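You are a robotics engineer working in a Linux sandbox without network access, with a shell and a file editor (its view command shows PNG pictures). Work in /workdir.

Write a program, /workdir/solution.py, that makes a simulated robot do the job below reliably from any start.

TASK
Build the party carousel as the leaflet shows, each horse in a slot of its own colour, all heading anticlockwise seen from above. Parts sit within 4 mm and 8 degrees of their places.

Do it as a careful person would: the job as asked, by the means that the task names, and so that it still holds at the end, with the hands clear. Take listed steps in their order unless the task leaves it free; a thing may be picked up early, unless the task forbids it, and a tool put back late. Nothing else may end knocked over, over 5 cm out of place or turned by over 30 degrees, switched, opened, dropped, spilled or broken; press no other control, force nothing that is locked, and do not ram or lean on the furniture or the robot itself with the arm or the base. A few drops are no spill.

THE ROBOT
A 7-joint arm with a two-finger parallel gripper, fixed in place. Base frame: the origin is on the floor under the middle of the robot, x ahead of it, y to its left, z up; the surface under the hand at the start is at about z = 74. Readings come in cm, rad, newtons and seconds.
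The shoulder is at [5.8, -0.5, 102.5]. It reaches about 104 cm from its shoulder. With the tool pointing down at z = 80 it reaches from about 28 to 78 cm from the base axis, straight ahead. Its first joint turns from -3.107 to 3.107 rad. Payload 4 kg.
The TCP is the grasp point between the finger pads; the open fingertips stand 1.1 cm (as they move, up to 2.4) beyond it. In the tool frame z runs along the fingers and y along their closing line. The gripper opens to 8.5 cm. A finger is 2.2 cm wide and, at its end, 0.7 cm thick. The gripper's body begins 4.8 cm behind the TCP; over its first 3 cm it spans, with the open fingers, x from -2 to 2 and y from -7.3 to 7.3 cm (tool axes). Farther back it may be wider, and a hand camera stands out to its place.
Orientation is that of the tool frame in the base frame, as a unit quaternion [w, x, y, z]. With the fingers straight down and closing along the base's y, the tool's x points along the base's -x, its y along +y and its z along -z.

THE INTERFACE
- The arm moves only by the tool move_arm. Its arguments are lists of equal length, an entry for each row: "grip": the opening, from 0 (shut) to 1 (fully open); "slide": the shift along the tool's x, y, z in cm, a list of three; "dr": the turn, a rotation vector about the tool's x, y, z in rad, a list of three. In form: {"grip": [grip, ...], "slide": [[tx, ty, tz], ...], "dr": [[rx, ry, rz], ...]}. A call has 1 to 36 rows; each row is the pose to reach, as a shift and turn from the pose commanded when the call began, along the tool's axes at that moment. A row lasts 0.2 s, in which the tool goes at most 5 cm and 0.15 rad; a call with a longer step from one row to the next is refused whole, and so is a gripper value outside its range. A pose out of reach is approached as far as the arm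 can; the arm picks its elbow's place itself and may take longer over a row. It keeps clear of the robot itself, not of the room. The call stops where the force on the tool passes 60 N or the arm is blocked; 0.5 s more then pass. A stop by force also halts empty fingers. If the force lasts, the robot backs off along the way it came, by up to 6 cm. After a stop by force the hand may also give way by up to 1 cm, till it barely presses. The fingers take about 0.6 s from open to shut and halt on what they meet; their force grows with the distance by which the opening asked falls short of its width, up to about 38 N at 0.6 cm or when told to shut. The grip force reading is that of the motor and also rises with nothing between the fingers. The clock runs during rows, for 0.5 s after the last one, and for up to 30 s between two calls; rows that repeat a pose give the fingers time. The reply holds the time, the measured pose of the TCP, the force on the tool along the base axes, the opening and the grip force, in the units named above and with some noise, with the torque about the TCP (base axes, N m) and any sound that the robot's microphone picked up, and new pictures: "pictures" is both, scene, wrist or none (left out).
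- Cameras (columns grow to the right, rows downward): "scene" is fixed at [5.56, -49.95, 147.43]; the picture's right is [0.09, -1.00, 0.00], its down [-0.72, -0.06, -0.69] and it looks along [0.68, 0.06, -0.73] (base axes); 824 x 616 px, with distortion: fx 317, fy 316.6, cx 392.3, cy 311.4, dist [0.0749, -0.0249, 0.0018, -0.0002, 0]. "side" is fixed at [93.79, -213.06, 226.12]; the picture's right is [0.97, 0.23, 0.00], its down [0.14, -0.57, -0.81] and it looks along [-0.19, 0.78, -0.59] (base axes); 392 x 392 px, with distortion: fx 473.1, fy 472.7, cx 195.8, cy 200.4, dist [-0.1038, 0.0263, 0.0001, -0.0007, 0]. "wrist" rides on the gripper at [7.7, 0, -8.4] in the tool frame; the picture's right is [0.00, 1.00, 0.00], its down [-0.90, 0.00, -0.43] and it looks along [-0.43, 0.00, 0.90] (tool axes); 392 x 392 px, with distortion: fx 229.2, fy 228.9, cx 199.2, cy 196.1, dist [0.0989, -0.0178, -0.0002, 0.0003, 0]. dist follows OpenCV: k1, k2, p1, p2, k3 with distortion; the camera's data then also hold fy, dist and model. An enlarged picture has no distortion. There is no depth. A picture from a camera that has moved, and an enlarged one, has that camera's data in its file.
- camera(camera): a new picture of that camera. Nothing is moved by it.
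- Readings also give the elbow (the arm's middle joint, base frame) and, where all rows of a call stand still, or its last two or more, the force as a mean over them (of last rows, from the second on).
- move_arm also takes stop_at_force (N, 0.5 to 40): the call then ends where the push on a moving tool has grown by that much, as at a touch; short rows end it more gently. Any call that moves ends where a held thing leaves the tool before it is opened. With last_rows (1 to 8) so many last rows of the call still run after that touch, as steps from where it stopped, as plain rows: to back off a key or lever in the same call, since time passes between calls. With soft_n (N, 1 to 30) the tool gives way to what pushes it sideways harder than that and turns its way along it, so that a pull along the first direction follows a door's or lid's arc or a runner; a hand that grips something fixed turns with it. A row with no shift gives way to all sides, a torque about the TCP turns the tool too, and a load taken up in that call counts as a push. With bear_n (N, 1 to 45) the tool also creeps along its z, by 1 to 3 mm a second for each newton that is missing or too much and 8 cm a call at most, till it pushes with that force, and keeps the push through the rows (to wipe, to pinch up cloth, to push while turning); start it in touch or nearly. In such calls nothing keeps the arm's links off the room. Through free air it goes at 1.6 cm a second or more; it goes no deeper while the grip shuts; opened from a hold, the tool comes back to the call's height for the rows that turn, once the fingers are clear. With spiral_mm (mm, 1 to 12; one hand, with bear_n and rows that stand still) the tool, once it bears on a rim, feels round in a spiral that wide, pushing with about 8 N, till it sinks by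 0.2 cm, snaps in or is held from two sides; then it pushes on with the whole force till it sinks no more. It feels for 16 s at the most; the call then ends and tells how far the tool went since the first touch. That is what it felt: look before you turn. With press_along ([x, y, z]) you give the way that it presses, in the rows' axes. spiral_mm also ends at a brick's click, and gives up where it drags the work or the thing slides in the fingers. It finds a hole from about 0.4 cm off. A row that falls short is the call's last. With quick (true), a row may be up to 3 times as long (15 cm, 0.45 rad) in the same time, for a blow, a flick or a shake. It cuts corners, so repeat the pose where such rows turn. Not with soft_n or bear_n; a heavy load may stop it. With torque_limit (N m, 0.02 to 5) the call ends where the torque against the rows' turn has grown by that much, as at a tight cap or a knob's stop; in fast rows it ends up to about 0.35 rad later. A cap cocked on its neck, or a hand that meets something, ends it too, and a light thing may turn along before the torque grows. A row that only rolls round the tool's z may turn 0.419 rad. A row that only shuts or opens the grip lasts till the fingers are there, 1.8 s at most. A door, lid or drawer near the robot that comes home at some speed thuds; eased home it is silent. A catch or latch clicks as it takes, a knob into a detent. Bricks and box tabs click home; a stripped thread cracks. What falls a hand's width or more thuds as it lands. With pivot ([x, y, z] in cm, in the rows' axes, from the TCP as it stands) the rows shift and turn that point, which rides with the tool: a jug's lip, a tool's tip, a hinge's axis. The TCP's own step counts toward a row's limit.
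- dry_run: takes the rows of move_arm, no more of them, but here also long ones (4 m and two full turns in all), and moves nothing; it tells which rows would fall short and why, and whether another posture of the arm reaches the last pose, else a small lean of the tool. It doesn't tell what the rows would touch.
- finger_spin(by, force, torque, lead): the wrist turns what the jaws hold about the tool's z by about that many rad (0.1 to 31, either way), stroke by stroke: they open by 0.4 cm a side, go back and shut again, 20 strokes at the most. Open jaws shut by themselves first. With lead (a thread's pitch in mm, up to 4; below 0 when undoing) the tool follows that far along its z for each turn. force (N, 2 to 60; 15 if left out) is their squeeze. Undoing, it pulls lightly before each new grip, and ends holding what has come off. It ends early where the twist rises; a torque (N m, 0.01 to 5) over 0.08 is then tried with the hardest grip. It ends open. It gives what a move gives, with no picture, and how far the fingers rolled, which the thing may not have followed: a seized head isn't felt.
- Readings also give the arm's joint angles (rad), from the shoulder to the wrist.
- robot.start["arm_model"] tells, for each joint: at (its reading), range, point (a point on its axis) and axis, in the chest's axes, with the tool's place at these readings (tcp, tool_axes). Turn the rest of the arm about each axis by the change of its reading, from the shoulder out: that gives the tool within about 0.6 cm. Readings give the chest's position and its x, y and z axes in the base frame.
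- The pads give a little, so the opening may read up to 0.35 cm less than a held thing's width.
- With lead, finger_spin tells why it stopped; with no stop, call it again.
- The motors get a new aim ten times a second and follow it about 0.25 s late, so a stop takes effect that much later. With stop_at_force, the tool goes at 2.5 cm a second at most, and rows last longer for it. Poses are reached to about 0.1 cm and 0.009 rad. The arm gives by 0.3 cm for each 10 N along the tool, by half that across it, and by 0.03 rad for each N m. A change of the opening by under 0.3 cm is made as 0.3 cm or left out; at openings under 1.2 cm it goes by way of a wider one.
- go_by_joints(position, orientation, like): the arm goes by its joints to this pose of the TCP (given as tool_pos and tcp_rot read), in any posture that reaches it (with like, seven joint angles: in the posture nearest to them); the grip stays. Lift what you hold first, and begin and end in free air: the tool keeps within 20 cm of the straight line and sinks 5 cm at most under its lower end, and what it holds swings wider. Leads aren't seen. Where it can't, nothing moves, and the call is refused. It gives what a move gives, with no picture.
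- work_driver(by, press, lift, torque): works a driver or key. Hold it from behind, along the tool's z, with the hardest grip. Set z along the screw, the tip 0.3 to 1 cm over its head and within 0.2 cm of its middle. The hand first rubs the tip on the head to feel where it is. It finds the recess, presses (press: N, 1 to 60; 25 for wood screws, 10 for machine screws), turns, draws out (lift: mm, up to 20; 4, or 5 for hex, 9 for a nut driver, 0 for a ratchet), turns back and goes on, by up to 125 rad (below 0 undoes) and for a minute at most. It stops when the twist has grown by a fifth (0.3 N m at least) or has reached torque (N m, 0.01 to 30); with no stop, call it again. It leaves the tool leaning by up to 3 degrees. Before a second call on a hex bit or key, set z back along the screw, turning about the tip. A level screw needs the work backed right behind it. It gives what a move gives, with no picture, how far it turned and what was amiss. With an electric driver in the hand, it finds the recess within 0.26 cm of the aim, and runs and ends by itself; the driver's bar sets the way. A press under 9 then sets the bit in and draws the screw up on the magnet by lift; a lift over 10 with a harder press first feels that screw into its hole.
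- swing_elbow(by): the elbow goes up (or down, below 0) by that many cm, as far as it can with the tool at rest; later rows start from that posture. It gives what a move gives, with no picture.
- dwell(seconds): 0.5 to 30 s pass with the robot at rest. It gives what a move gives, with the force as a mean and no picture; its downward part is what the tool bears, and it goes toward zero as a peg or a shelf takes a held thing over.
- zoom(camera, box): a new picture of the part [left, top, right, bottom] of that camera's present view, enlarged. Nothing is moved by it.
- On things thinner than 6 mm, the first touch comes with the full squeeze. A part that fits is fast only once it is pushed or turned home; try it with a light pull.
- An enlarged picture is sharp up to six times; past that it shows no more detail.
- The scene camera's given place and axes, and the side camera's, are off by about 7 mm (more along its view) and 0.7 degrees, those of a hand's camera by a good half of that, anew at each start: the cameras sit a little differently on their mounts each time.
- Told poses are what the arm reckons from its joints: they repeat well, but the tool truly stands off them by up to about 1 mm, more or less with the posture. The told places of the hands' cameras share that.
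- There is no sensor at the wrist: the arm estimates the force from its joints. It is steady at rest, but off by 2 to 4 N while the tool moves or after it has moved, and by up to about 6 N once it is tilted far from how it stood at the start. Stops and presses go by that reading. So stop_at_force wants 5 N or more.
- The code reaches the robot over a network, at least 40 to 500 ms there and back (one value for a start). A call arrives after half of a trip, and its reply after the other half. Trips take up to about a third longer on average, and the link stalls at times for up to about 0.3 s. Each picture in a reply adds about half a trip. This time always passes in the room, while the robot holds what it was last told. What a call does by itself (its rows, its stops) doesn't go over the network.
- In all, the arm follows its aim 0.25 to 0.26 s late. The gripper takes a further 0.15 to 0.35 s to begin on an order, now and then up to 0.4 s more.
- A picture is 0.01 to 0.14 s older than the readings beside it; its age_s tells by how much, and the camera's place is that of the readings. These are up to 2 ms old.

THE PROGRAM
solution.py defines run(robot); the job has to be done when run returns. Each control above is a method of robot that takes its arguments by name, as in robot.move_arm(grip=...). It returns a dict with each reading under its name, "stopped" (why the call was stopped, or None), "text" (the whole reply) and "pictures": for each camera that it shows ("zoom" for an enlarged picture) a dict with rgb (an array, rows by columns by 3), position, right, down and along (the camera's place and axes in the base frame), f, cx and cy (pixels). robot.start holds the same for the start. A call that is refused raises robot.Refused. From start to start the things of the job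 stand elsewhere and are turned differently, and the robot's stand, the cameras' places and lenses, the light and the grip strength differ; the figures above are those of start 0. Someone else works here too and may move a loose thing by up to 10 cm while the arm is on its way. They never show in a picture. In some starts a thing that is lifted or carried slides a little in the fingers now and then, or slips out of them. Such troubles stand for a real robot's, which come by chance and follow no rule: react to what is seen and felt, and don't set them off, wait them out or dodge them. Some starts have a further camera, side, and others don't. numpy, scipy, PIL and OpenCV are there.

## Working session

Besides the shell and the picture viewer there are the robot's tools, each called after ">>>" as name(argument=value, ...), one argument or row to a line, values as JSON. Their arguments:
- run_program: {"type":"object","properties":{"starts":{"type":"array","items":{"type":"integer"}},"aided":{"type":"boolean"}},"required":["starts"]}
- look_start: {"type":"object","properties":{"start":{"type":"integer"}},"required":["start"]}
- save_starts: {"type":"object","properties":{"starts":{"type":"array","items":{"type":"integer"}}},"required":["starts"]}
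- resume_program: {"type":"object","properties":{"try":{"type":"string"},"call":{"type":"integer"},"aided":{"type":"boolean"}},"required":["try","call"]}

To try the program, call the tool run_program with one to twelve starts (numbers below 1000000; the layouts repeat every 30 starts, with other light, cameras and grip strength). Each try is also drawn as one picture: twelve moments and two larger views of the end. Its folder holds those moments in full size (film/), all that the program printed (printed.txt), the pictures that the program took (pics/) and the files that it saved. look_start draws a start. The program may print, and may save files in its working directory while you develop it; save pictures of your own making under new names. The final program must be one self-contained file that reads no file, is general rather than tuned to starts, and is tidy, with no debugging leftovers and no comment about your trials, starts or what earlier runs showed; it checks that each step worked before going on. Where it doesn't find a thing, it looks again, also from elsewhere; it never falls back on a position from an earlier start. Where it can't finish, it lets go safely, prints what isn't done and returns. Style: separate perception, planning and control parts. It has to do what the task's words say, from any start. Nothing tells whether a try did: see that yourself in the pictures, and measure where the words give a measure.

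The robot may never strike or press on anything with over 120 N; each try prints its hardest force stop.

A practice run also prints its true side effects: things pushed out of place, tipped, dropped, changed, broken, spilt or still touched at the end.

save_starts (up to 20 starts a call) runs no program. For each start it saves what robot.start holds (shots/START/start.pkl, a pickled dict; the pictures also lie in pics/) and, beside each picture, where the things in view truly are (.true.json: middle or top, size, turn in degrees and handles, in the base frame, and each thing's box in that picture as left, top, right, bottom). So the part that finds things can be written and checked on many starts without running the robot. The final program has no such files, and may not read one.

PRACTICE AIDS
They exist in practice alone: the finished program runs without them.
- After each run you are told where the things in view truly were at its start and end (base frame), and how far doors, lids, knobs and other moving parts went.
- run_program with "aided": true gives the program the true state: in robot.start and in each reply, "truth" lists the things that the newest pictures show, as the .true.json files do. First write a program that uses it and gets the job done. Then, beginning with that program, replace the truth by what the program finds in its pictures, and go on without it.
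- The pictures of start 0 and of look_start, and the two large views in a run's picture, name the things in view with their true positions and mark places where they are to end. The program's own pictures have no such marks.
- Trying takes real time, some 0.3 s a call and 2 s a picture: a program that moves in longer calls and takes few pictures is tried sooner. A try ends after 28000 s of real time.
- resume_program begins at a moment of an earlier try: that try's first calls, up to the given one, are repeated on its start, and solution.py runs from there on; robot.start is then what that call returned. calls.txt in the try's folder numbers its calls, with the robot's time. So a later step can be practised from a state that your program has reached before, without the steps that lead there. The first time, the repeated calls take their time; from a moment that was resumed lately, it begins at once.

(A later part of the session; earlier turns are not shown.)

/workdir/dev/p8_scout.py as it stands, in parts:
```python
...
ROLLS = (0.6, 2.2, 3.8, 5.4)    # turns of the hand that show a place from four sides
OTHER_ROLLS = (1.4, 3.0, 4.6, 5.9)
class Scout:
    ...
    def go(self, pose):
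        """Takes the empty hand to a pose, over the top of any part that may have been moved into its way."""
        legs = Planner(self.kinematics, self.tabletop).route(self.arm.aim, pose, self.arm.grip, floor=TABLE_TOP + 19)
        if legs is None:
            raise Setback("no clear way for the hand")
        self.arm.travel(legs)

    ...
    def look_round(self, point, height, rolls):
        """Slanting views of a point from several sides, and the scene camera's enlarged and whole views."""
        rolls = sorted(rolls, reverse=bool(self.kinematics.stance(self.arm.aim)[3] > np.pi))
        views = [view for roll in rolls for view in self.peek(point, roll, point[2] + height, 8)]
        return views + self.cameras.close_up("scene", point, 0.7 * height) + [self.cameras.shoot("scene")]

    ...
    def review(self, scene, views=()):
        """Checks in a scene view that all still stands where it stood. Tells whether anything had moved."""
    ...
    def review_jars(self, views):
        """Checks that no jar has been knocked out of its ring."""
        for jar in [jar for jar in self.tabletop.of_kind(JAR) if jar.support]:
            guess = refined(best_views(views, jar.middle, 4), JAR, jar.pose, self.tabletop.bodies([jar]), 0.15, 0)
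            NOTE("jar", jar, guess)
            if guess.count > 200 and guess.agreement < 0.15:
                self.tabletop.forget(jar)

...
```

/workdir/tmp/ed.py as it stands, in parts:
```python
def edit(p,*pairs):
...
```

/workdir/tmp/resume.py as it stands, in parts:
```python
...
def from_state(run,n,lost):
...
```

```bash
cd /workdir && cat dev/p8_scout.py dev/p9_job.py
```

```text
# =============================================================================
# The job: looking round
# =============================================================================

LOOKOUT_HEIGHT = TABLE_TOP + 36
ROLLS = (0.6, 2.2, 3.8, 5.4)    # turns of the hand that show a place from four sides
OTHER_ROLLS = (1.4, 3.0, 4.6, 5.9)


class Scout:
    """Carries the hand's camera about, finds the things and keeps their poses up to date."""

    def __init__(self, arm, cameras, tabletop):
        self.arm, self.cameras, self.tabletop = arm, cameras, tabletop
        self.kinematics = arm.kinematics
        self.doubted = []

    def lookout(self, point, roll, height=LOOKOUT_HEIGHT, aside=0.0):
        """A tool pose above a point, or that far to the camera's side of it."""
        tool = upright_tool(self.kinematics.bearing(point) + roll)
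        return self.kinematics.within_reach(frame((point[0], point[1], height), tool) @ frame((aside, 0, 0)))

    def go(self, pose):
        """Takes the empty hand to a pose, over the top of any part that may have been moved into its way."""
        legs = Planner(self.kinematics, self.tabletop).route(self.arm.aim, pose, self.arm.grip, floor=TABLE_TOP + 19)
        if legs is None:
            raise Setback("no clear way for the hand")
        self.arm.travel(legs)

    def peek(self, point, roll, height=LOOKOUT_HEIGHT, aside=0.0):
        """A list with a view from a lookout, or from as much higher as there is room; empty if there is no way."""
        self.arm.grip = WIDEST
        planner = Planner(self.kinematics, self.tabletop)
        for level in np.arange(height, LOOKOUT_HEIGHT + 10, 4):
            pose = self.lookout(point, roll, level, aside)
            if planner.room([pose], WIDEST) >= ROOMY:
                with contextlib.suppress(Setback):
                    self.go(pose)
                    return [self.cameras.shoot("wrist")]
                break
        return []

    def find_base(self):
        """Finds the base, if need be from several places, and brings the hand above it."""
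        self.arm.move(shifted(self.arm.aim, UP * max(LOOKOUT_HEIGHT - self.arm.aim[2, 3], 0.5)))
        base = self.tabletop.begin_with_base(list(self.cameras.first.values()))
        for bearing in (0, -0.6, 0.6):
            if base is None:
                self.arm.settle_posture(self.lookout(turn(UP * bearing) @ [42, 0, 0], 0.6))
                base = self.tabletop.begin_with_base([self.cameras.shoot("wrist"), self.cameras.shoot("scene")])
        if base is None:
            raise Setback("the base is nowhere to be seen")
        self.arm.settle_posture(self.lookout(base.middle, 0.6))
        return base

    def survey(self):
        """Finds all things, and works out from them how the cameras truly sit."""
        tabletop, wrist, scene = self.tabletop, self.cameras.mounts["wrist"], self.cameras.mounts["scene"]
        centre = self.find_base().middle
        above = []
        for roll in ROLLS:
            self.arm.travel([self.kinematics.sweep(self.arm.aim, self.lookout(centre, roll))])
            above.append(self.cameras.shoot("wrist"))
        aside = [self.cameras.shoot("scene")]
        base = tabletop.begin_with_base(above[::-1])
        if base is None:
            raise Setback("the base is not where it seemed to be")
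        wrist.balance(above, base.pose)
        scene.balance(aside, base.pose)
        base.pose = refined(above, BASE, base.pose, [], 1.0, 0.05, [wrist]).pose
        tabletop.trace_edge(above + aside)
        tabletop.seek(above, LARGE_THINGS, 0.45)
        self.align_wrist(above, tabletop.things)
        self.align_scene(aside, (3, 2, 1, 0.5, 0.3))
        tabletop.take_stock(above + aside)
        self.search(STOCK, lookouts=4)
        close = []
        for roll, tilt in ((4.7, 0.35), (3.1, 0), (1.2, -0.35)):
            tool = upright_tool(self.kinematics.bearing(base.middle) + roll) @ turn([0, tilt, 0])
            pose = backed_off(frame(base.middle, tool), 12)
            if Planner(self.kinematics, tabletop).room([pose], WIDEST) < 2 or self.kinematics.slack(pose) < 0:
                pose = self.lookout(base.middle, roll, TABLE_TOP + 21)
            self.go(pose)
            close.append(self.cameras.shoot("wrist"))
        if not self.follow(base, close[-1:]):
            self.align_wrist(above + close, [base])
        self.review(aside[0])

    def align_wrist(self, views, things):
        guesses = [seated_guess(thing, 2) for thing in things]
        fit(views, guesses, self.tabletop.bodies(things), mounts=[self.cameras.mounts["wrist"]])
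        for thing, guess in zip(things, guesses):
            self.tabletop.relocate(thing, guess.pose)

    def align_scene(self, views, reaches):
        guesses = [Guess(*thing.body, []) for thing in self.tabletop.things]
        fit(views, guesses, [], reaches, [self.cameras.mounts["scene"]])

    def search(self, kinds, near=None, lookouts=10):
        """Looks from one place after another till nothing of these kinds is lacking."""
        if near is None:
            spots = self.tabletop.spots(22, 4)
            middle = self.tabletop.things[0].middle
            places = [(spot, roll) for spot, roll in zip(spots, itertools.cycle((0.6, 5.6)))]
            places.sort(key=lambda place: abs(np.linalg.norm(place[0] - middle) - 30))
        else:
            places = [(near, roll, TABLE_TOP + 27) for roll in ROLLS]
        views = []
        for place in places[:lookouts]:
            if not self.tabletop.lacking(kinds):
                return
            views = views[-3:] + self.peek(*place)
            self.tabletop.trace_edge(views[-1:])
            self.tabletop.take_stock(views + [self.cameras.shoot("scene")])

    def look_round(self, point, height, rolls):
        """Slanting views of a point from several sides, and the scene camera's enlarged and whole views."""
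        rolls = sorted(rolls, reverse=bool(self.kinematics.stance(self.arm.aim)[3] > np.pi))
        views = [view for roll in rolls for view in self.peek(point, roll, point[2] + height, 8)]
        return views + self.cameras.close_up("scene", point, 0.7 * height) + [self.cameras.shoot("scene")]

    def track_down(self, part):
        """Looks for a part that may rest anyhow: round one place after another, then closely where it seems to be."""
        tabletop, below = self.tabletop, np.array([*part.middle[:2], TABLE_TOP])
        spots = sorted(tabletop.spots(28, 4), key=lambda spot: np.linalg.norm(spot - below))
        sides = itertools.cycle([(ROLLS, OTHER_ROLLS), (OTHER_ROLLS, ROLLS)])
        for place, (far_rolls, near_rolls) in zip([below, below, *spots], sides):
            views = self.look_round(place, 27, far_rolls)
            if place is below:
                self.review(views[-1], views[:-1])
                self.review_jars(views)
            sure, pose = likeliest(views, tabletop, part.kind, place)
            NOTE("lead", part, sure, pose)
            if sure > (0.1 if place is below else 0.2):
                middle = apply(pose, part.kind.mesh.centre)
                sure, pose = likeliest(self.look_round(middle, 16, near_rolls), tabletop, part.kind, middle, [pose])
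                NOTE("stray", part, sure, pose)
                if sure > 0.33:
                    stray = Thing(part.kind, settled(part.kind, pose), handled=True)
                    stray.shunned = part.shunned
                    tabletop.things.append(stray)
                    return

    def find(self, thing):
        """Looks for what is no longer where it was: first near there, then all over the table."""
        if not thing.handled:
            self.search([thing.kind], thing.middle)
            self.search([thing.kind])
        if thing.handled or (thing.kind.holds and self.tabletop.lacking([thing.kind])):
            self.track_down(thing)
        NOTE("found", thing, *[other.pose for other in self.tabletop.of_kind(thing.kind)])

    def find_lost(self):
        while self.tabletop.lost:
            thing = self.tabletop.lost[-1]
            self.find(thing)
            self.tabletop.lost.remove(thing)

    def follow(self, root, views):
        """Refits a thing that bears others, wherever nearby it now stands. Tells whether it had been moved."""
        whole, others = self.tabletop.whole(root), self.tabletop.bodies(self.tabletop.borne_by(root))
        guess = refined(views, whole.kind, root.pose, others, 0.3, 0.04)
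        if guess.agreement < 0.35 and guess.count > 60:
            spots = grid(root.pose[:2, 3] - 13, root.pose[:2, 3] + 13, 0.6).reshape(-1, 3)
            for _, pose in likely_poses(views, whole.kind, np.eye(4), spots, [], 4):
                rival = refined(views, whole.kind, pose, others, 0.8, 0.2)
                guess = rival if rival.agreement > max(guess.agreement + 0.1, 0.3) else guess
        moved = gap(guess.pose, root.pose)[0] > 0.4
        NOTE("follow", root, guess, root.pose, guess.pose)
        if guess.agreement > 0.25:
            self.tabletop.relocate(root, guess.pose)
        return moved

    def review(self, scene, views=()):
        """Checks in a scene view that all still stands where it stood. Tells whether anything had moved."""
        tabletop, moved = self.tabletop, False
        for thing in [thing for thing in tabletop.things if thing.support is None]:
            guess = refined([scene], thing.kind, thing.pose, tabletop.bodies([thing]), 0.4, 0.05)
            if guess.count < max(25, 0.6 * thing.extent):
                continue
            if guess.agreement > 0.4 * thing.clarity and gap(guess.pose, thing.pose)[0] < 1.5:
                thing.clarity, thing.extent = max(thing.clarity, guess.agreement), max(thing.extent, guess.count)
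            elif thing.kind in (BASE, LEAFLET):
                moved |= self.follow(thing, [scene, *views])
            elif thing.clarity > 0.4:
                NOTE("gone", thing, guess, thing.clarity)
                tabletop.forget(thing)
                moved = True
        if moved:
            tabletop.take_stock([scene, *views])
        return moved

    def review_jars(self, views):
        """Checks that no jar has been knocked out of its ring."""
        for jar in [jar for jar in self.tabletop.of_kind(JAR) if jar.support]:
            guess = refined(best_views(views, jar.middle, 4), JAR, jar.pose, self.tabletop.bodies([jar]), 0.15, 0)
            NOTE("jar", jar, guess)
            if guess.count > 200 and guess.agreement < 0.15:
                self.tabletop.forget(jar)

    def accept(self, part, guess):
        """Takes over a part's fit if it is good enough, and tells whether it is.

        Less is asked each time that the part has turned up again where it seemed to be missing.
        """
        doubts = sum(gap(pose, part.pose)[0] < 1.5 for pose in self.doubted)
        if guess.agreement < max(0.33 * 0.75 ** doubts, 0.15):
            self.doubted.append(part.pose)
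            return False
        part.pose = guess.pose
        return True

    def inspect(self, part, views):
        """Refits a part that the hand is about to take. Tells whether it is there."""
        poses = [part.pose]
        if part.kind.turns == 1 and lean_of(part.pose) < 0.3:
            turns = 2 if part.support else 12
            poses = [part.pose @ frame(yaw=k * 2 * np.pi / turns) for k in range(turns)]
        if part.support and part.support.kind is RACK:
            poses = [start for pose in poses for start in rocked(pose)]
        guess = max((refined(views, part.kind, pose, self.tabletop.bodies([part]), 0.5, 0.15) for pose in poses),
                    key=lambda guess: guess.agreement - 0.15 * gap(guess.pose, part.pose)[0])
        NOTE("inspect", part, guess, lean_of(guess.pose) * 57.3)
        return self.accept(part, guess)

    def still_there(self, part):
        """Has a last look at a part just before the fingers go round it."""
        guess = refined([self.cameras.shoot("wrist")], part.kind, part.pose, self.tabletop.bodies([part]), 0.2, 0.05)
        NOTE("last", part, guess)
        return gap(guess.pose, part.pose)[0] < 0.5 and self.accept(part, guess)

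    def confirm(self, part):
        """Has a close look at a part before the hand, and at the whole table."""
        views = [self.cameras.shoot("wrist")]
        if not self.inspect(part, views):
            self.tabletop.forget(part.support if part.support and part.support.kind is RACK else part)
        scene = self.cameras.shoot("scene")
        self.review(scene, views)
        if part not in self.tabletop.things:
            self.tabletop.take_stock(views + [scene])
            raise Setback(f"the {part.kind.name} was not where it had been")

    def fit_placed(self, part, support):
        """Fits a part that was let go, and what bears it. Gives the part's guess and where it ought to be."""
        tabletop, root = self.tabletop, support.root
        _, *aside = views = [self.cameras.shoot("wrist"), *self.cameras.close_up("scene", part.middle, 11)]
        freedoms = spreads((0.2, 0.2, 0.15), 0.03, 0.06 if part.kind.turns else 0)
        guess, under = Guess(*part.body, freedoms, part.pose[:3, 3]), seated_guess(tabletop.whole(root))
        fit(views, [guess, under], tabletop.bodies([part, *tabletop.borne_by(root)]),
            mounts=[view.loosen(0.3) for view in aside], count=400)
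        NOTE("seated", part, guess, under, (inverse(under.pose @ inverse(root.pose) @ part.pose) @ guess.pose))
        return guess, under.pose

    def check_placed(self, part, support):
        """Looks whether a part that was let go sits where it was put, if need be from several sides."""
        for roll in (None, 0.8, 3.1, 5.4):
            if roll is not None:
                self.go(self.lookout(part.middle, roll, part.middle[2] + 14))
            if support is None:
                if self.inspect(part, [self.cameras.shoot("wrist")]):
                    return True
                break
            guess, root_pose = self.fit_placed(part, support)
            place = root_pose @ inverse(support.root.pose) @ part.pose
            distance, angle = gap(guess.pose, place)
            if guess.agreement > 0.25 and guess.count > 40 and distance < 0.35 and angle < 0.12:
                self.tabletop.relocate(support.root, root_pose)
                upright = place @ frame(yaw=yaw_of(inverse(place) @ guess.pose))
                part.pose, part.support = guess.pose if part.kind in HORSES.values() else upright, support
                return True
        self.tabletop.forget(part)
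        return False


# =============================================================================
# The job: taking parts and seating them
# =============================================================================

GOES = 12    # attempts at one step

# Where to try a part that meets the rim of its seat: shifts along x and y, and a turn.
FEELERS = [(0, 0, 0), (0, 0, 0), (0.13, 0, 0.05), (-0.13, 0, -0.05), (0, 0.13, 0.1), (0, -0.13, -0.1)]
< truncated lines 285-306 >
...puts it into its seat."""

    def __init__(self, robot):
        self.arm = Arm(robot)
        self.kinematics = self.arm.kinematics
        self.cameras = Cameras(robot, self.arm)
        self.tabletop = Tabletop()
        self.scout = Scout(self.arm, self.cameras, self.tabletop)
        self.held = self.grasp = self.first_grasp = self.origin = None
        self.fitted = {}

    def planner(self, handled):
        return Planner(self.kinematics, self.tabletop, handled)

    def loose(self, kind):
        """The parts of a kind that are not on the carousel yet, those nearest to the shoulder first."""
        parts = [thing for thing in self.tabletop.of_kind(kind) if thing.root.kind is not BASE]
        return sorted(parts, key=lambda thing: np.linalg.norm(thing.middle - self.kinematics.shoulder))

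    def approach(self, part, goal):
        """Brings the open hand before a part and has a close look. Gives the grasp to take it by, or None."""
        grasp = None
        for looks in range(4):
            grasp = self.planner(part).choose_grasp(part, self.arm.aim, goal)
            if grasp is None:
                break
            before = backed_off(part.pose @ grasp.tool)
            self.arm.grip = grasp.opening
            if looks and close(self.arm.aim, before):
                break
            try:
                self.scout.go(before)
            except Setback:
                part.shunned.append(before)
                raise
            self.arm.lift_elbow()
            self.scout.confirm(part)
        return grasp

    def take(self, part, grasp):
        """Closes the fingers on a part that the hand stands before, and lifts it clear."""
        tool, width = part.pose @ grasp.tool, grasp.hold.width
        tolerance = 0.06 * (grasp.opening - width)
        self.arm.steer(backed_off(tool, 4.5), 2 * tolerance)
        if not self.scout.still_there(part):
            self.arm.move(backed_off(self.arm.aim, 3))
            raise Setback(f"the {part.kind.name} has moved")
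        tool = part.pose @ grasp.tool
        part.shunned.append(tool)
        part.handled = True
        if not self.arm.feel(self.arm.biased(tool), 0.5, 8):
            self.arm.move(backed_off(self.arm.aim))
            raise Setback(f"the fingers met something beside the {part.kind.name}")
        self.arm.steer(tool, tolerance)
        hold = inverse(self.arm.pose) @ part.pose
        self.arm.set_grip(0)
        NOTE("grip", part, self.arm.opening, part.pose, tool)
        self.held, self.grasp, self.origin = part, grasp._replace(tool=inverse(centred(hold, grasp))), part.pose
        self.first_grasp = self.grasp
        if isinstance(grasp.hold, Pinch) and self.arm.opening > max(0.5 * width, 0.45):
            self.grasp = self.grasp._replace(hold=grasp.hold._replace(width=self.arm.opening))
        elif not width - 0.35 < self.arm.opening < width + 0.25:
            self.let_go()
            self.tabletop.forget(part)
            raise Setback(f"the fingers did not close properly on the {part.kind.name}")
        lift = 2.0 if part.support is None else 3.0
        part.support, part.clarity, part.extent, part.shunned = None, 0.0, 0, []
        self.arm.feel(shifted(self.arm.aim, UP * lift), 0.5, 20)
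        self.check_hold()

    def pick_up(self, part, goal):
        """Takes a part, if it can be so held that it can go to a goal. Tells whether it can."""
        grasp = self.approach(part, goal)
        if grasp:
            self.take(part, grasp)
        return grasp is not None

    def fetch(self, kind, goal):
        """Gets a part of a kind into the hand, so held that it can go to its goal; one that was begun with first."""
        for handled in (True, False):
            parts = [part for part in self.loose(kind) if part.handled == handled]
            if any(self.pick_up(part, goal) for part in parts):
                return
            for part in parts:
                for detour in self.planner(part).detours(part, self.arm.aim, goal):
                    if self.pick_up(part, detour):
                        NOTE("detour", part, detour.rough, detour.support and detour.support.kind.name, self.grasp.hold.width, tilt_of(part.pose @ self.grasp.tool))
                        self.leave_at(detour)
                        raise Setback(f"the {kind.name} first had to be put where it can be taken")
        for part in self.loose(kind):
            part.handled = True
            self.tabletop.forget(part)
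        raise Setback(f"no {kind.name} can be taken")

    def let_go(self):
        self.arm.set_grip(self.grasp.opening)
        self.held = None
        self.arm.move(backed_off(self.arm.aim), 1.5)

    def check_hold(self):
        """Notes where the held part is now, or that it has left the fingers."""
        part = self.held
        part.pose = self.arm.pose @ inverse(self.grasp.tool)
        if self.arm.opening < self.grasp.hold.width - 0.4:
            NOTE("dropped", part, part.pose, self.arm.opening)
            self.held = None
            self.tabletop.forget(part)
            raise Setback(f"the {part.kind.name} slipped out of the fingers")

    def carry(self, pose):
        """Brings the held part to a pose."""
        skin = apply(inverse(self.grasp.tool), self.held.kind.skin)
        load = np.c_[skin, np.full(len(skin), 0.2)][::len(skin) // 300 + 1]
        legs = self.planner(self.held).route(self.arm.aim, pose @ self.grasp.tool, self.grasp.hold.width, load)
        if legs is None:
            raise Setback(f"no clear way for the {self.held.kind.name}")
        try:
            self.arm.travel(legs, 3.0)
        finally:
            self.check_hold()

    def measure(self, support, may_have_spun=False):
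        """Fits the held part and what it is to go on to views that show both."""
        tabletop, part, tool = self.tabletop, self.held, self.arm.pose
        self.check_hold()
        wrist, *aside = views = [self.cameras.shoot("wrist"), *self.cameras.close_up("scene", part.pose[:3, 3], 11)]
        mounts = [view.loosen(0.3) for view in aside]
        if support and part.kind in (DECK, CANOPY):
            support = support.support
        members, fits = tabletop.borne_by(support) if support else [], []
        for used, swings in (([wrist], [0]), ([wrist], SWINGS), (views, [-0.05, 0.05])):
            pose = slipped_pose(used, part.kind, part.pose, tool, overlap(self.grasp), swings, tabletop.bodies([part]))
            guesses = [held_guess(part.kind, pose, tool, self.grasp.hold.closings is None)]
            guesses += [seated_guess(tabletop.whole(support))] if support else []
            fit(views, guesses, tabletop.bodies([part, *members]), (0.35, 0.2, 0.1, 0.05), mounts, 400)
            fits.append((guesses[0].agreement - 0.08 * bool(fits), guesses))
            if guesses[0].agreement > 0.42:
                break
        held, *under = max(fits, key=lambda one: one[0])[1]
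        if may_have_spun:
            held = spun_guess(views, part.kind, held, tool, tabletop.bodies([part]))
        NOTE("measure", part, held, *under, (held.pose - part.pose)[:3, 3], gap(held.pose, part.pose)[1] * 57.3)
        if held.agreement < 0.25:
            raise Setback(f"the {part.kind.name} could not be made out in the hand")
        self.grasp, part.pose = self.grasp._replace(tool=inverse(held.pose) @ tool), held.pose
        for guess in under:
            if guess.agreement > 0.25:
                tabletop.relocate(support, guess.pose)
            elif guess.count > 60:
                self.scout.follow(support.root, [wrist, self.cameras.shoot("scene")])

    def find_hole(self):
        """Shows the post's underside to the scene camera and notes how its square hole is turned."""
        showings = self.planner(self.held).showings(self.grasp, self.arm.aim, self.cameras.first["scene"])
        for tool in itertools.islice(showings, 4):
            self.carry(tool @ inverse(self.grasp.tool))
            for view in self.cameras.close_up("scene", self.held.pose[:3, 3], 5):
                guess = held_guess(POST, self.held.pose, self.arm.pose, True)
                fit([view], [guess], [], (1.5, 0.8, 0.4, 0.2, 0.1, 0.05), [view.loosen(0.6)])
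                angle, plainness = hole_turn(view, guess.pose)
                NOTE("hole", self.held, guess, angle * 57.3, plainness)
                if guess.agreement > 0.3 and plainness > 0.4:
                    self.grasp = self.grasp._replace(tool=frame(yaw=-angle) @ self.grasp.tool)
                    return
        raise Setback("the hole under the post could not be made out")

    def hover(self, goal):
        """Brings the held part over its goal and sees how it lies in the fingers. Gives the option to put it at."""
        part = self.held
        for looks in range(4):
            choice = self.planner(part).choose_place(self.grasp, self.arm.aim, goal, leeway=0.4)
            if choice is None:
                break
            over = shifted(goal.place(choice[0]), UP * (goal.depth + HOVER))
            if looks and close(part.pose, over):
                return choice[0]
            self.carry(over)
            self.arm.lift_elbow()
            self.measure(goal.support, may_have_spun=part.kind is FLAG)
        raise Setback(f"no room for the hand where the {part.kind.name} is to go")

    def lower(self, goal, option):
        """Lines the held part up and lowers it home, feeling for the way in where it meets a rim."""
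        part = self.held
        for x, y, yaw in FEELERS:
            self.arm.steer(shifted(goal.place(option), UP * (goal.depth + 0.5)) @ self.grasp.tool, 0.15)
            self.measure(goal.support)
            place = goal.place(option) @ frame((x, y, 0), yaw=yaw * (part.kind is POST))
            over = shifted(place, UP * (goal.depth + 0.25))
            self.arm.steer(over @ self.grasp.tool, 0.04, inverse(self.grasp.tool)[:3, 3])
            NOTE("before", part, place, self.arm.pose @ inverse(self.grasp.tool))
            slid = (self.arm.pose @ (inverse(self.first_grasp.tool) - inverse(self.grasp.tool)))[2, 3]
            self.arm.feel(shifted(self.arm.aim, -UP * (goal.depth + 0.4 + max(slid, 0))), 0.2, 8)
            self.check_hold()
            NOTE("after", part, place, part.pose)
            if part.pose[2, 3] - place[2, 3] < np.clip(0.4 * goal.depth, 0.35, 0.55):
                return
            self.arm.move(shifted(self.arm.aim, UP * (over[2, 3] + 0.35 - part.pose[2, 3])), 0.5)
        raise Setback(f"the {part.kind.name} does not go home")

    def deliver(self, goal):
        """Puts the held part at a goal, lets go and checks how it sits. Gives the part."""
        part, option = self.held, self.hover(goal)
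        self.lower(goal, option)
        part.pose = goal.place(option)
        self.let_go()
        if not self.scout.check_placed(part, goal.support):
            raise Setback(f"the {part.kind.name} does not sit properly")
        return part

    def set_down(self):
        """Lowers the held part onto whatever lies below it, and lets go."""
        part, fingers = self.held, moved_beads(self.arm.pose, hand_beads(self.grasp.hold.width))
        lowest = min(part.skin[:, 2].min() + 0.5, (fingers[:, 2] - fingers[:, 3]).min() - 0.15)
        self.arm.feel(shifted(self.arm.aim, UP * (TABLE_TOP - lowest)), 0.5, 6)
        self.check_hold()
        self.let_go()
        self.tabletop.forget(part)

    def leave_at(self, goal):
        """Leaves the held part at a goal; at a rough one, to rest as it will."""
        if not goal.rough:
            self.deliver(goal)
            return
        choice = self.planner(self.held).choose_place(self.grasp, self.arm.aim, goal, leeway=0.4)
        if choice:
            self.carry(shifted(choice[0], UP * HOVER))
        self.set_down()

    def put_aside(self):
        """Gets rid of the held part: at a safe place, or failing that on whatever lies below it."""
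        planner = self.planner(self.held)
        goals = [] if isinstance(self.grasp.hold, Pinch) else planner.refuges(self.held, self.origin)
        for goal in goals + planner.dump(self.held):
            with contextlib.suppress(Setback):
                self.leave_at(goal)
            if self.held is None:
                return
        with contextlib.suppress(Setback):
            self.set_down()

    def persist(self, step):
        """Has several goes at a step, if need be, with the hand free at the start of each."""
        for _ in range(GOES):
            try:
                return step()
            except Impasse:
                raise
            except Exception as setback:
                print(f"{type(setback).__name__}: {setback}.")
                if self.held:
                    self.put_aside()
        raise Impasse("too many setbacks in one step")

    def open_steps(self):
        seated = [thing for thing in self.tabletop.things if thing.root.kind is BASE]
        return [step for step in range(len(STEPS)) if self.fitted.get(step) not in seated]

    def advance(self):
        """Does the first of the leaflet's steps that is still open."""
        self.scout.find_lost()
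        step = self.open_steps()[0]
        kind, support, seat = STEPS[step]
        goal = seat_goal(kind, self.tabletop.of_kind(support)[0], seat)
        if not self.loose(kind):
            self.scout.find(Thing(kind, goal.support.pose))
        if not self.loose(kind):
            raise Impasse(f"no {kind.name} is to be found")
        part = next(filter(goal.met_by, self.loose(kind)), None)
        if part is None:
            self.fetch(kind, goal)
            if kind is POST:
                self.find_hole()
            part = self.deliver(goal)
        part.support, self.fitted[step] = goal.support, part
        if kind is FLAG and not goal.liked().met_by(part) and self.pick_up(part, goal.liked()):
            NOTE("turning", part, part.pose)
            self.deliver(goal)

    def withdraw(self):
        """Takes the hand up and away from the carousel."""
        above = shifted(self.arm.aim, UP * max(LOOKOUT_HEIGHT + 8 - self.arm.aim[2, 3], 3))
        self.arm.feel(self.kinematics.within_reach(above, 0.5), 1.5, 15)

    def build(self):
        """Goes through the leaflet. Gives the steps that are not done."""
        try:
            self.persist(self.scout.survey)
            NOTE("stock", None, *[kind.name for kind in self.tabletop.lacking()])
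            while self.open_steps():
                self.persist(self.advance)
        except Exception as reason:
            print(f"Giving up: {reason}.")
        with contextlib.suppress(self.arm.robot.Refused):
            self.withdraw()
        return [STEPS[step] for step in self.open_steps()]


def run(robot):
    undone = Builder(robot).build()
    if undone:
        print("Not done:", ", ".join(f"{kind.name} on the {support.name}" for kind, support, _ in undone) + ".")
    else:
        print("The carousel is built.")
```

```bash
cd /workdir && cat tmp/harness.py tmp/resume.py tmp/lib.py && ls runs | tail -30 && ls runs/034_start23 | head -20
```

```text
"""dev harness: logs calls, prints notes"""
import sys,pickle,time,traceback; sys.path.insert(0,'/workdir/tmp')
import lib
from lib import *
np.set_printoptions(precision=2,suppress=True,linewidth=200)
class Proxy:
    def __init__(s,robot,logf):
        s._r=robot; s.start=robot.start; s.Refused=robot.Refused; s._f=logf; s.n=0; s.last=robot.start; s.truth={}
        pickle.dump(('start',{},robot.start),logf)
    def __getattr__(s,name):
        def call(**kw):
            r=getattr(s._r,name)(**kw); s.n+=1
            pickle.dump((name,kw,r),s._f); s._f.flush()
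            if 'tool_pos' in r: s.last=r
            if r.get('stopped'): note('STOP',None,str(r['stopped'])[:90],np.array(r['force']))
            return r
        return call
ROBOT=None; OUT=None
def fmt(x):
    if isinstance(x,Guess): return '<%.2f n%d %s>'%(x.agreement,x.count,(x.amounts@x.freedoms*[1,1,1,57.3,57.3,57.3]).round(2) if len(x.amounts) else '')
    if isinstance(x,np.ndarray) and x.shape==(4,4): return '%s%s'%(x[:3,3].round(2),(turn_vector(x[:3,:3])*57.3).round(1))
    if isinstance(x,(float,np.floating)): return '%.2f'%x
    return str(x)
def note(tag,thing,*a):
    OUT.write(' '.join(['#%d t%.0f c%.0f'%(ROBOT.n,ROBOT.last['t'],time.process_time()),tag,thing.kind.name if thing else '']+[fmt(x) for x in a])+'\n'); OUT.flush()
lib.NOTE=note
def go(robot,main=None):
    global ROBOT,OUT
    OUT=open('notes.txt','w'); ROBOT=Proxy(robot,open('log.pkl','wb'))
    lib.print=lambda *a:(note('PRINT',None,*a),print(*a))
    try: (main or lib.run)(ROBOT)
    except Exception: note('EXC',None,traceback.format_exc()); print(traceback.format_exc()[-700:])
def dump_state(B,tag):
    from replay import snap
    S=snap(B); S['handled']=[t.handled for t in B.tabletop.things]; S['fitted']={k:(B.tabletop.things.index(t) if t in B.tabletop.things else None) for k,t in B.fitted.items()}
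    pickle.dump(S,open('state_%d_%s.pkl'%(S['n'],tag),'wb'))
_advance=Builder.advance
def advance(B):
    try: return _advance(B)
    except Setback: dump_state(B,'setback'); raise
Builder.advance=advance
"""practice only: goes on from a dumped state"""
import harness,lib
from replay import *
def from_state(run,n,lost):
    def main(robot):
        L=readlog(run); S=pickle.load(open('/workdir/runs/%s/state_%d_setback.pkl'%(run,n),'rb')); B=restore(L,S); W=B.tabletop
        B.arm.robot=B.cameras.robot=robot; B.arm.reading=dict(B.arm.reading); robot.n=n
        for t,h in zip(W.things,S['handled']): t.handled=h
        B.fitted={k:W.things[i] for k,i in S['fitted'].items() if i is not None}
        W.lost=[Thing(KN[k],frame(p),handled=True) for k,p in lost]
        B.scout.survey=lambda:None
        print(B.build())
    return main
import glob as _g
for _f in sorted(_g.glob('/workdir/dev/p*.py')): exec(compile(open(_f).read(),_f,'exec'))
028_start1
028_start12
028_start17
028_start22
028_start25
028_start8
029_start17
030_start22
031_start22
032_start17
033_start312
033_start313
033_start314
033_start315
033_start316
033_start317
033_start318
033_start319
033_start320
033_start321
033_start325
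033_start338
034_start10
034_start2
034_start21
034_start23
034_start24
034_start26
034_start4
034_start6
calls.txt
film
film.png
log.pkl
notes.txt
pics
printed.txt
solution.py
state_1153_setback.pkl
state_1233_setback.pkl
state_274_setback.pkl
state_347_setback.pkl
state_414_setback.pkl
state_50_setback.pkl
state_707_setback.pkl
state_787_setback.pkl
state_867_setback.pkl
```

```bash
cd /workdir && cat dev/p4b_strays.py && cat tmp/ed.py
```

```text
# =============================================================================
# Perception: parts that have fallen and may rest anywhere, in any attitude
# =============================================================================

def foreseen(view, tabletop):
    """For each pixel: how far off lies what it ought to show, and the colour of that, ANY where it is unknown."""
    step, eye = view.size[0] // 196, view.pose[:3, 3]
    pixels = np.stack(np.meshgrid(*(np.arange(step / 2 - 0.5, size, step) for size in view.size)), -1)
    depths, colours = [], []
    for ground in np.array_split(view.on_level(pixels, TABLE_TOP), 12):
        share, colour = cast(eye, ground, tabletop.bodies())
        colour[(colour == ANY) & (beyond(tabletop.edge, ground) < -0.5)] = TABLE
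        printed = cast(eye, ground, [leaflet.body for leaflet in tabletop.of_kind(LEAFLET)])[1] != ANY
        colours.append(np.where(printed | view.blocked(ground), ANY, colour))
        depths.append(np.minimum(share, 1) * np.linalg.norm(ground - eye, axis=1))
    return [cv2.resize(np.concatenate(values).reshape(pixels.shape[:2]).astype(np.float32), view.size.tolist(),
                       interpolation=cv2.INTER_NEAREST) for values in (depths, colours)]


def surprises(view, expected, sought):
    """For each pixel and sought colour: how much it shows that colour unforeseen, and whether it could tell."""
    reach = 2 * int(0.25 / view.pixel_size(view.on_level(view.middle, TABLE_TOP)[0]) + 1) + 1
    near = np.stack([cv2.dilate((expected == colour).astype(np.uint8), np.ones((reach, reach)))
                     for colour in range(ANY + 1)], -1)
    explained = view.colours * near
    novel = 1 - explained.max(-1)
    groups = [(RED, CREAM) if colour in (RED, CREAM) else (colour,) for colour in sought]
    shown = np.stack([view.colours[..., group].max(-1) * novel for group in groups], -1)
    masked = np.stack([explained[..., (*group, ANY)].max(-1) for group in groups], -1)
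    return shown, np.maximum(1 - masked, shown)


class Traces:
    """How strongly some views show each of a kind's colours, unforeseen, in the cells of the space round a point."""

    STEP, REACH, HEIGHT = 0.5, 27, 28

    def __init__(self, views, kind, tabletop, middle):
        self.kind, sought = kind, np.unique(kind.mesh.colours)
        self.shape = (np.array([2 * self.REACH, 2 * self.REACH, self.HEIGHT]) / self.STEP).astype(int)
        self.corner = np.array([middle[0] - self.REACH, middle[1] - self.REACH, TABLE_TOP - self.STEP])
        self.cells = self.corner + (np.indices(self.shape).reshape(3, -1).T + 0.5) * self.STEP
        total, count = np.zeros((2, len(self.cells), len(sought)), np.float32)
        for view in views:
            depth, expected = foreseen(view, tabletop)
            shown, telling = surprises(view, expected, sought)
            pixels = view.project(self.cells)
            index = view.index(pixels)
            seen = view.shows(pixels) & (np.linalg.norm(self.cells - view.pose[:3, 3], axis=1) < depth[index] + 0.2)
            total, count = total + shown[index] * seen[:, None], count + telling[index] * seen[:, None]
        strength = (total / np.maximum(count + 0.5, 2.5)).reshape(*self.shape, -1)
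        self.strength = np.pad(strength[1:-1, 1:-1, 1:-1], [(1, 1)] * 3 + [(0, 0)])
        self.anchor = UP * kind.core[0]
        mesh, chance = kind.mesh, np.random.default_rng(0)
        areas = np.linalg.norm(np.cross(*(mesh.triangles[:, 1:] - mesh.triangles[:, :1]).swapaxes(0, 1)), axis=1)
        areas /= np.sqrt(np.bincount(mesh.colours, areas)[mesh.colours])
        faces = chance.choice(len(areas), 160, p=areas / areas.sum())
        self.points = np.einsum("fk,fkd->fd", chance.dirichlet([1, 1, 1], 160), mesh.triangles[faces]) - self.anchor
        self.channels = np.searchsorted(sought, mesh.colours[faces])

    def score(self, places, rotations, count=160):
        """How well the kind suits the traces with its core at the places and in the rotations, broadcast together."""
        points = places[..., None, :] + self.points[:count] @ np.swapaxes(rotations, -1, -2)
        x, y, z = np.moveaxis(np.clip(((points - self.corner) / self.STEP).astype(int), 0, self.shape - 1), -1, 0)
        return self.strength[x, y, z, self.channels[:count]].mean(-1)

    def hot_spots(self, count):
        """The cells round the likeliest places of the kind's core."""
        blur = [self.kind.mesh.radius / 4 / self.STEP] * 3 + [0]
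        heat = (np.sqrt(gaussian_filter(self.strength ** 2, blur)) @ np.bincount(self.channels)).ravel()
        stride = 5 * (1 + int(self.kind.core[1] / 2))
        for _ in range(count):
            distances = np.linalg.norm(self.cells - self.cells[heat.argmax()], axis=1)
            near = np.flatnonzero(distances < 0.5 * self.kind.mesh.radius + 1.5)
            yield self.cells[near[np.argsort(-heat[near])[::stride][:120]]]
            heat[distances < self.kind.mesh.radius] = 0

    def leads(self, count):
        """The poses that suit the traces best and differ from each other."""
        chance = np.random.default_rng(0)
        attitudes = Rotation.from_quat(chance.normal(size=(2500 if self.kind.turns else 500, 4))).as_matrix()
        if self.kind in (DECK, CANOPY):
            attitudes = attitudes[attitudes[:, 2, 2] > 0.45]
        starts = []
        for cells in self.hot_spots(3):
            scores = np.array([self.score(cell, attitudes, 50) for cell in cells])
            starts += [(cells[scores[:, k].argmax()], attitudes[k]) for k in np.argsort(-scores.max(0))[:24]]
        places, rotations = map(np.array, zip(*starts))
        rows = np.arange(len(places))
        for scale in np.geomspace(1, 0.2, 14):
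            steps = chance.normal(size=(40, 6)) * scale * (np.arange(40) > 0)[:, None]
            places = places[:, None] + 0.4 * steps[:, :3]
            rotations = Rotation.from_rotvec(0.14 * steps[:, 3:]).as_matrix() @ rotations[:, None]
            scores = self.score(places, rotations)
            places, rotations = places[rows, scores.argmax(1)], rotations[rows, scores.argmax(1)]
        poses = []
        for k in np.argsort(-scores.max(1)):
            pose = frame(places[k] - rotations[k] @ self.anchor, rotations[k])
            if scores[k].max() > 0.15 and not any(alike(self.kind, pose, other, 0.8, 0.3) for other in poses):
                poses.append(pose)
        return poses[:count]


def alike(kind, first, second, distance, angle):
    """Whether a thing looks the same at two poses, to within a distance at its core and an angle."""
    between = inverse(first) @ second
    spin = wrap(yaw_of(between), 2 * np.pi / kind.turns) if kind.turns else 0.0
    core = UP * kind.core[0]
    return np.linalg.norm(apply(between, core) - core) < distance and np.hypot(lean_of(between), spin) < angle


def free_fit(views, kind, pose, others, shift, swing, mounts=()):
    """Fits a thing that may be off a pose every way, by about that shift and that swing."""
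    axes = pose[:3, :3].T if kind.turns else pose[:3, :2].T
    guess = Guess(kind.mesh, pose, [*spreads([shift] * 3), *np.c_[0 * axes, swing * axes]])
    fit(views, [guess], others, np.geomspace(1.5 * shift, 0.05, 5), mounts)
    return guess


def seated_poses(tabletop, kind):
    """The poses that a part may have in those seats that are free, whether meant for it or not."""
    if kind in HORSES.values():
        seats, yaws = [(BASE, slot) for slot in SLOTS] + [(RACK, stall) for stall in STALLS], (0, np.pi)
    else:
        seats = [(support, seat) for part, support, seat in STEPS if part is kind]
        yaws = np.arange(0, 2 * np.pi / kind.turns, 0.4 if kind is FLAG else 0.2) if kind in (FLAG, CANOPY) else [0]
    places = [thing.pose @ seat.pose for support, seat in seats for thing in tabletop.of_kind(support)]
    return [place @ frame(yaw=yaw) for place in places for yaw in yaws
            if all(gap(thing.pose, place)[0] > 0.6 for thing in tabletop.things)]


def likeliest(views, tabletop, kind, middle, leads=()):
    """How a fallen part most likely rests: on the table, in a seat or anyhow near a point.

    Gives how sure that is, from 0 to 1, and the pose.
    """
    def fitted(pose, shift, swing):
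        chosen = best_views(views, apply(pose, kind.mesh.centre), 5)
        return free_fit(chosen, kind, pose, tabletop.bodies(), shift, swing)

    plain = tabletop.sightings(views, kind, kind.rests, 1, -0.5)
    plain += [fitted(pose, 0.12, 0.04) for pose in seated_poses(tabletop, kind)]
    spins = np.arange(3) * 2 * np.pi / 3 / kind.turns if kind.turns > 1 else [0]
    leads = [*leads, *Traces(views, kind, tabletop, middle).leads(6)]
    odd = [fitted(pose @ frame(yaw=spin), 0.4, 0.15) for pose in leads for spin in spins]
    ranked = [((guess.agreement - 0.07 * (guess in odd)) * np.sqrt(min(guess.count / 150, 1)), guess.pose)
              for guess in plain + odd]
    ranked.sort(key=lambda one: -one[0])
    return next(((sure, pose) for sure, pose in ranked if tabletop.contact(kind, pose) < 0.7), (0.0, None))
def edit(p,*pairs):
    p='/workdir/dev/'+p; s=open(p).read()
    for a,b in pairs:
        if isinstance(a,tuple):
            i=s.index(a[0]); j=s.index(a[1],i) if a[1] else len(s); s=s[:i]+b+s[j:]
        else:
            assert s.count(a)==1,(p,a,s.count(a)); s=s.replace(a,b)
    open(p,'w').write(s)
```

View /workdir/runs/034_start23/film.png

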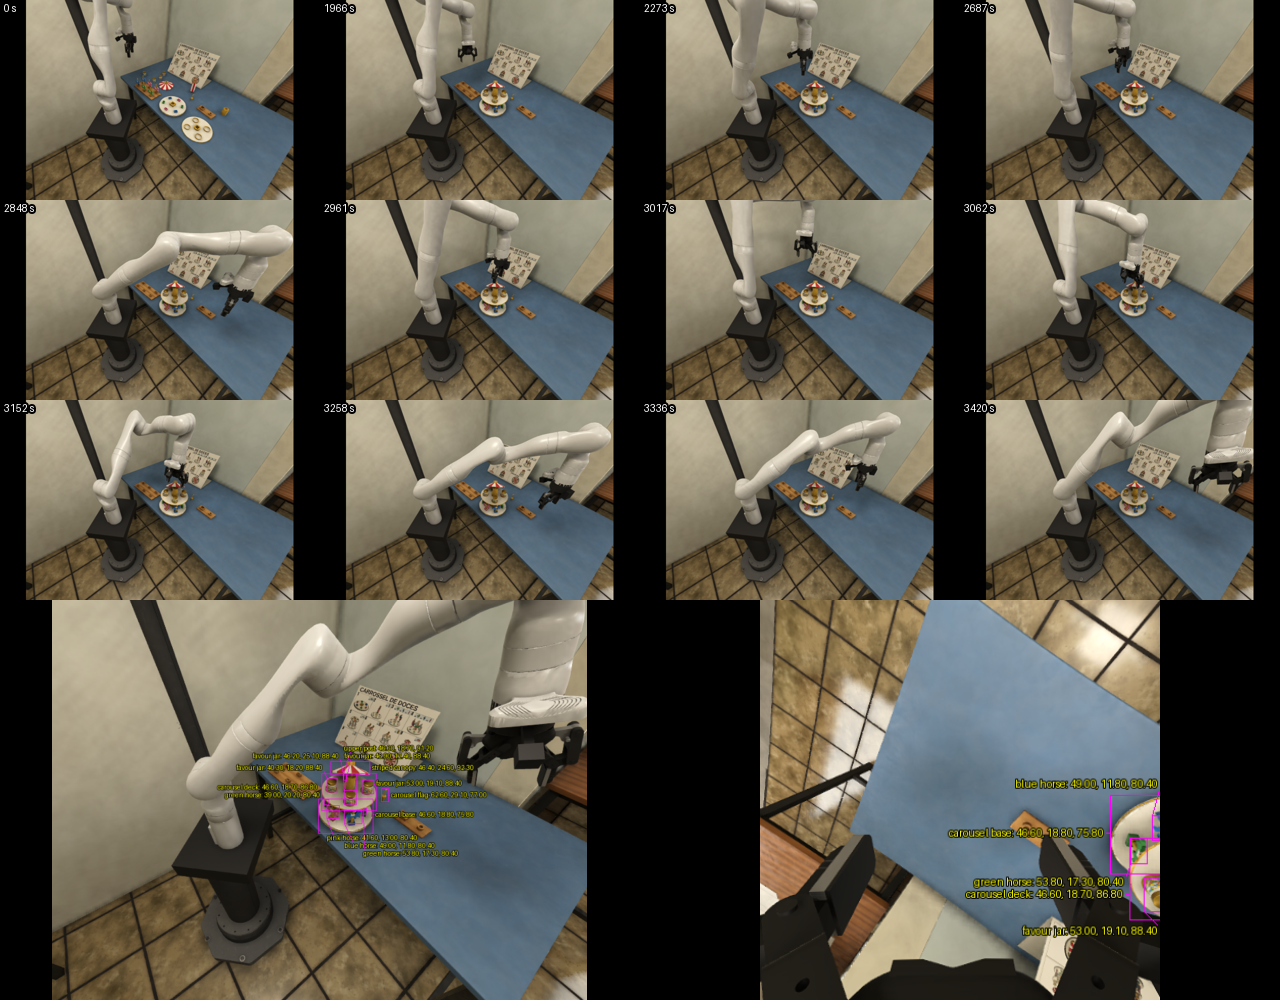

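```bash
cd /workdir && ls runs/034_start23/pics | awk -F_ '$1>=412 && $1<=436' | grep png; sed -n 412,418p runs/034_start23/calls.txt | cut -c1-160; cat tmp/mont.py
```

```text
412_wrist.png
413_scene.png
415_wrist.png
416_scene.png
418_wrist.png
424_zoom.png
426_wrist.png
427_zoom.png
429_wrist.png
430_zoom.png
412 777.4 s move_arm
413 782.5 s move_arm
414 784.2 s move_arm
415 786.9 s move_arm
416 787.1 s camera
417 791.1 s move_arm
418 791.4 s camera
import sys,cv2,numpy as np,glob
def mont(ims,cols,size,out='/workdir/tmp/a.png',labels=None):
    L=[]
    for i,im in enumerate(ims):
        s=size/max(im.shape[:2]); im=cv2.resize(im,None,fx=s,fy=s,interpolation=cv2.INTER_AREA if s<1 else cv2.INTER_CUBIC)
        c=np.zeros((size,size,3),np.uint8); c[:im.shape[0],:im.shape[1]]=im[:size,:size]
        if labels: cv2.putText(c,str(labels[i]),(3,14),0,0.5,(0,255,255),1)
        L.append(c)
    while len(L)%cols: L.append(L[0]*0)
    m=np.vstack([np.hstack(L[i:i+cols]) for i in range(0,len(L),cols)])
    keep=m.any(axis=(1,2)); cv2.imwrite(out,m[keep])
if __name__=='__main__':
    run=glob.glob('/workdir/runs/%s*'%sys.argv[1])[0]; ids=[]
    for a in sys.argv[4:]:
        if '-' in a: x,y=a.split('-'); ids+=range(int(x),int(y)+1)
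        else: ids.append(int(a))
    fs=[f for i in ids for f in sorted(glob.glob(run+'/pics/%03d_*.png'%i))]
    mont([cv2.imread(f) for f in fs],int(sys.argv[2]),int(sys.argv[3]),labels=[f.split('/')[-1][:-4] for f in fs])
```

```bash
cd /workdir && python3 - <<'E'
import sys; sys.path.insert(0,'tmp')
from ed import edit
edit('p8_scout.py',
("""        sides = itertools.cycle([(ROLLS, OTHER_ROLLS), (OTHER_ROLLS, ROLLS)])
        for place, (far_rolls, near_rolls) in zip([below, below, *spots], sides):
            views = self.look_round(place, 27, far_rolls)
            if place is below:
                self.review(views[-1], views[:-1])
                self.review_jars(views)
""","""        sides, nearby = itertools.cycle([(ROLLS, OTHER_ROLLS), (OTHER_ROLLS, ROLLS)]), []
        for place, (far_rolls, near_rolls) in zip([below, below, *spots], sides):
            views = self.look_round(place, 27, far_rolls)
            if place is below:
                self.review(views[-1], views[:-1])
                nearby = views
"""),
("""                    tabletop.things.append(stray)
                    return
""","""                    tabletop.things.append(stray)
                    break
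        self.review_jars(nearby)
"""))
E
cat > solution.py <<'E'
import sys; sys.path.insert(0,'/workdir/tmp')
import harness,resume
def run(robot): harness.go(robot,resume.from_state('034_start23',414,[('canopy',(46.57,18.66,98.28))]))
E
grep -n "KN" tmp/replay.py | head -3; grep -n "def forget" -A14 dev/p4_finding.py
```

```text
4:KN={k.name:k for k in STOCK}
22:    W.things=[Thing(KN[n],p) for n,p,_ in S['things']]
268:    def forget(self, thing):
269-        gone = self.borne_by(thing)
270-        self.things = [other for other in self.things if other not in gone]
271-        self.lost += gone[::-1]
272-
273-    def possible(self, kind, pose):
274-        """Whether a thing would have room of its own at a pose."""
275-        return not self.things or self.contact(kind, pose) < 0.25
276-
277-    def contact(self, kind, pose):
278-        """What share of its surface a thing at that pose would have in common with those that are known."""
279-        skin = cKDTree(np.concatenate([thing.skin for thing in self.things]))
280-        return (skin.query(apply(pose, kind.skin[::7]), distance_upper_bound=1)[0] < 0.3).mean()
281-
282-    def sightings(self, views, kind, rests, count, margin=1.5):
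```

>>> resume_program(
  try="034_start23",
  call=414,
  aided=true,
)

```text
start 23: the program ran to its end; ended at 922 s after 69 calls; force stops 0; side effects: none; picture: runs/035_start23/film.png
truly, at the start (base frame, cm): carousel base middle [46.6, 18.8, 75.8], turned 49.0 degrees; pink horse middle [24.8, 38.1, 79.6], turned -41.0 degrees; blue horse middle [13.8, 39.2, 79.6], turned -41.0 degrees; green horse middle [27.4, 27.4, 79.6], turned -41.0 degrees; pink horse middle [31.6, 32.2, 79.6], turned -41.0 degrees; blue horse middle [18.0, 44.0, 79.6], turned -41.0 degrees; green horse middle [20.6, 33.3, 79.6], turned -41.0 degrees; striped column middle [63.3, 39.3, 81.0], turned 155.0 degrees; carousel deck middle [63.5, 0.6, 74.9], turned -44.0 degrees; favour jar middle [15.8, 60.1, 76.1], turned 172.0 degrees; favour jar middle [36.0, 63.2, 76.1], turned -93.0 degrees; favour jar middle [33.1, 55.8, 76.1], turned -88.0 degrees; favour jar middle [27.3, 50.4, 76.1], turned 151.0 degrees; upper post middle [84.3, 16.8, 77.4], turned 108.0 degrees; striped canopy middle [39.6, 45.2, 76.2], turned -42.0 degrees; carousel flag middle [62.6, 29.1, 77.0], turned 57.0 degrees
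truly, at the end (base frame, cm): carousel base middle [46.6, 18.8, 75.8], turned 49.0 degrees; pink horse middle [41.6, 13.0, 80.4], turned -41.0 degrees; green horse middle [39.0, 20.2, 80.4], turned -101.0 degrees; blue horse middle [49.0, 11.8, 80.4], turned 19.0 degrees; green horse middle [53.8, 17.3, 80.4], turned 79.0 degrees; carousel deck middle [46.6, 18.7, 86.8], turned -41.0 degrees; favour jar middle [46.9, 12.4, 88.4], turned 117.0 degrees; favour jar middle [53.0, 19.1, 88.4], turned -140.0 degrees; favour jar middle [40.3, 18.2, 88.4], turned -138.0 degrees; favour jar middle [46.2, 25.0, 88.4], turned 112.0 degrees; striped canopy middle [46.6, 18.7, 94.2], turned -41.0 degrees; carousel flag middle [47.2, 19.3, 98.2], turned 50.0 degrees
[]
```

```bash
cd /workdir && cut -c1-190 runs/035_start23/notes.txt
```

```text
#414 t784 c2 stock 
#424 t801 c12 lead canopy 0.78 [46.37 23.18 90.51][   1.1  -56.9 -168.7]
#434 t827 c22 stray canopy 0.79 [46.37 23.18 90.5 ][-35.  -15.2 -41.3]
#434 t827 c23 jar jar <0.84 n417 [-0.06 -0.21 -0.    0.    0.    0.  ]>
#434 t827 c23 jar jar <0.77 n419 [-0.18 -0.02 -0.    0.    0.    0.  ]>
#434 t827 c23 jar jar <0.34 n18 [0.03 0.04 0.   0.   0.   0.  ]>
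#434 t827 c23 jar jar <0.84 n373 [-0.03 -0.28 -0.    0.    0.    0.  ]>
#434 t827 c23 found canopy [46.37 23.18 90.5 ][-35.  -15.2 -41.3]
#436 t841 c23 inspect canopy <0.88 n216 [0.02 0.03 0.   0.   0.   0.22]> 37.30
#439 t844 c23 last canopy <0.91 n215 [-0.01 -0.    0.    0.    0.   -0.  ]>
#441 t849 c23 grip canopy 3.08 [46.39 23.2  90.5 ][-35.  -15.3 -41.1] [46.27 26.11 95.4 ][-129.7  124.6    0.2]
#445 t855 c24 measure canopy <0.86 n434 [ 0.03  0.02 -0.01 -0.35  0.41 -0.1 ]> <0.55 n181 [-0.09 -0.09 -0.01  0.    0.    0.16]> [-0.06 -0.02  0.06] 0.55
#448 t858 c24 measure canopy <0.86 n411 [ 0.    0.01 -0.   -0.04  0.   -0.01]> <0.50 n152 [ 0.01 -0.02 -0.    0.    0.   -0.09]> [ 0.05  0.01 -0.01] 0.05
#450 t861 c24 before canopy [46.49 18.59 92.01][  0.    0.  -40.6] [46.49 18.58 93.78][  0.   -0.  -40.7]
#451 t865 c24 after canopy [46.49 18.59 92.01][  0.    0.  -40.6] [46.56 18.67 92.06][  0.2   0.  -40.7]
#455 t869 c25 seated canopy <0.90 n480 [ 0.08  0.06  0.04  0.07 -0.05  0.01]> <0.56 n104 [ 0.05 -0.03  0.    0.    0.   -0.05]> [-0.03  0.09  0.03][0.1 0.  0.1]
#457 t876 c25 inspect flag <0.94 n82 [ 0.03  0.05 -0.    0.    0.   -4.69]> 0.00
#460 t881 c26 inspect flag <0.88 n74 [0.02 0.01 0.   0.   0.   0.07]> 0.00
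#463 t884 c26 last flag <0.96 n84 [-0.   -0.02 -0.    0.    0.   -0.23]>
#465 t890 c26 grip flag 1.79 [62.09 28.24 74.  ][ 0.   0.  57.3] [62.09 28.24 77.89][158.   86.3   0. ]
#469 t897 c28 measure flag <0.75 n173 [0.03 0.03 0.03 0.22 0.03 0.13]> <0.93 n561 [-0.02  0.03  0.01  0.    0.    0.07]> [ 0.05  0.02 -0.05] 0.26
#472 t901 c29 measure flag <0.82 n141 [ 0.    0.01  0.01  0.14 -0.1   0.07]> <0.93 n543 [ 0.    0.03  0.01  0.    0.   -0.  ]> [-0.    0.03  0.01] 0.19
#477 t908 c29 before flag [46.53 18.62 95.24][ 0.   0.  49.3] [46.57 18.61 96.72][-0.1  0.1 49.6]
#478 t911 c29 after flag [46.53 18.62 95.24][ 0.   0.  49.3] [46.61 18.65 95.2 ][-0.1 -0.  49.6]
#482 t915 c29 seated flag <0.97 n167 [ 0.04 -0.03 -0.03  0.18 -0.01  0.25]> <0.78 n196 [-0.   -0.03  0.    0.    0.   -0.05]> [ 0.02 -0.04 -0.03][ 0.1 -0.1  0.3]
```

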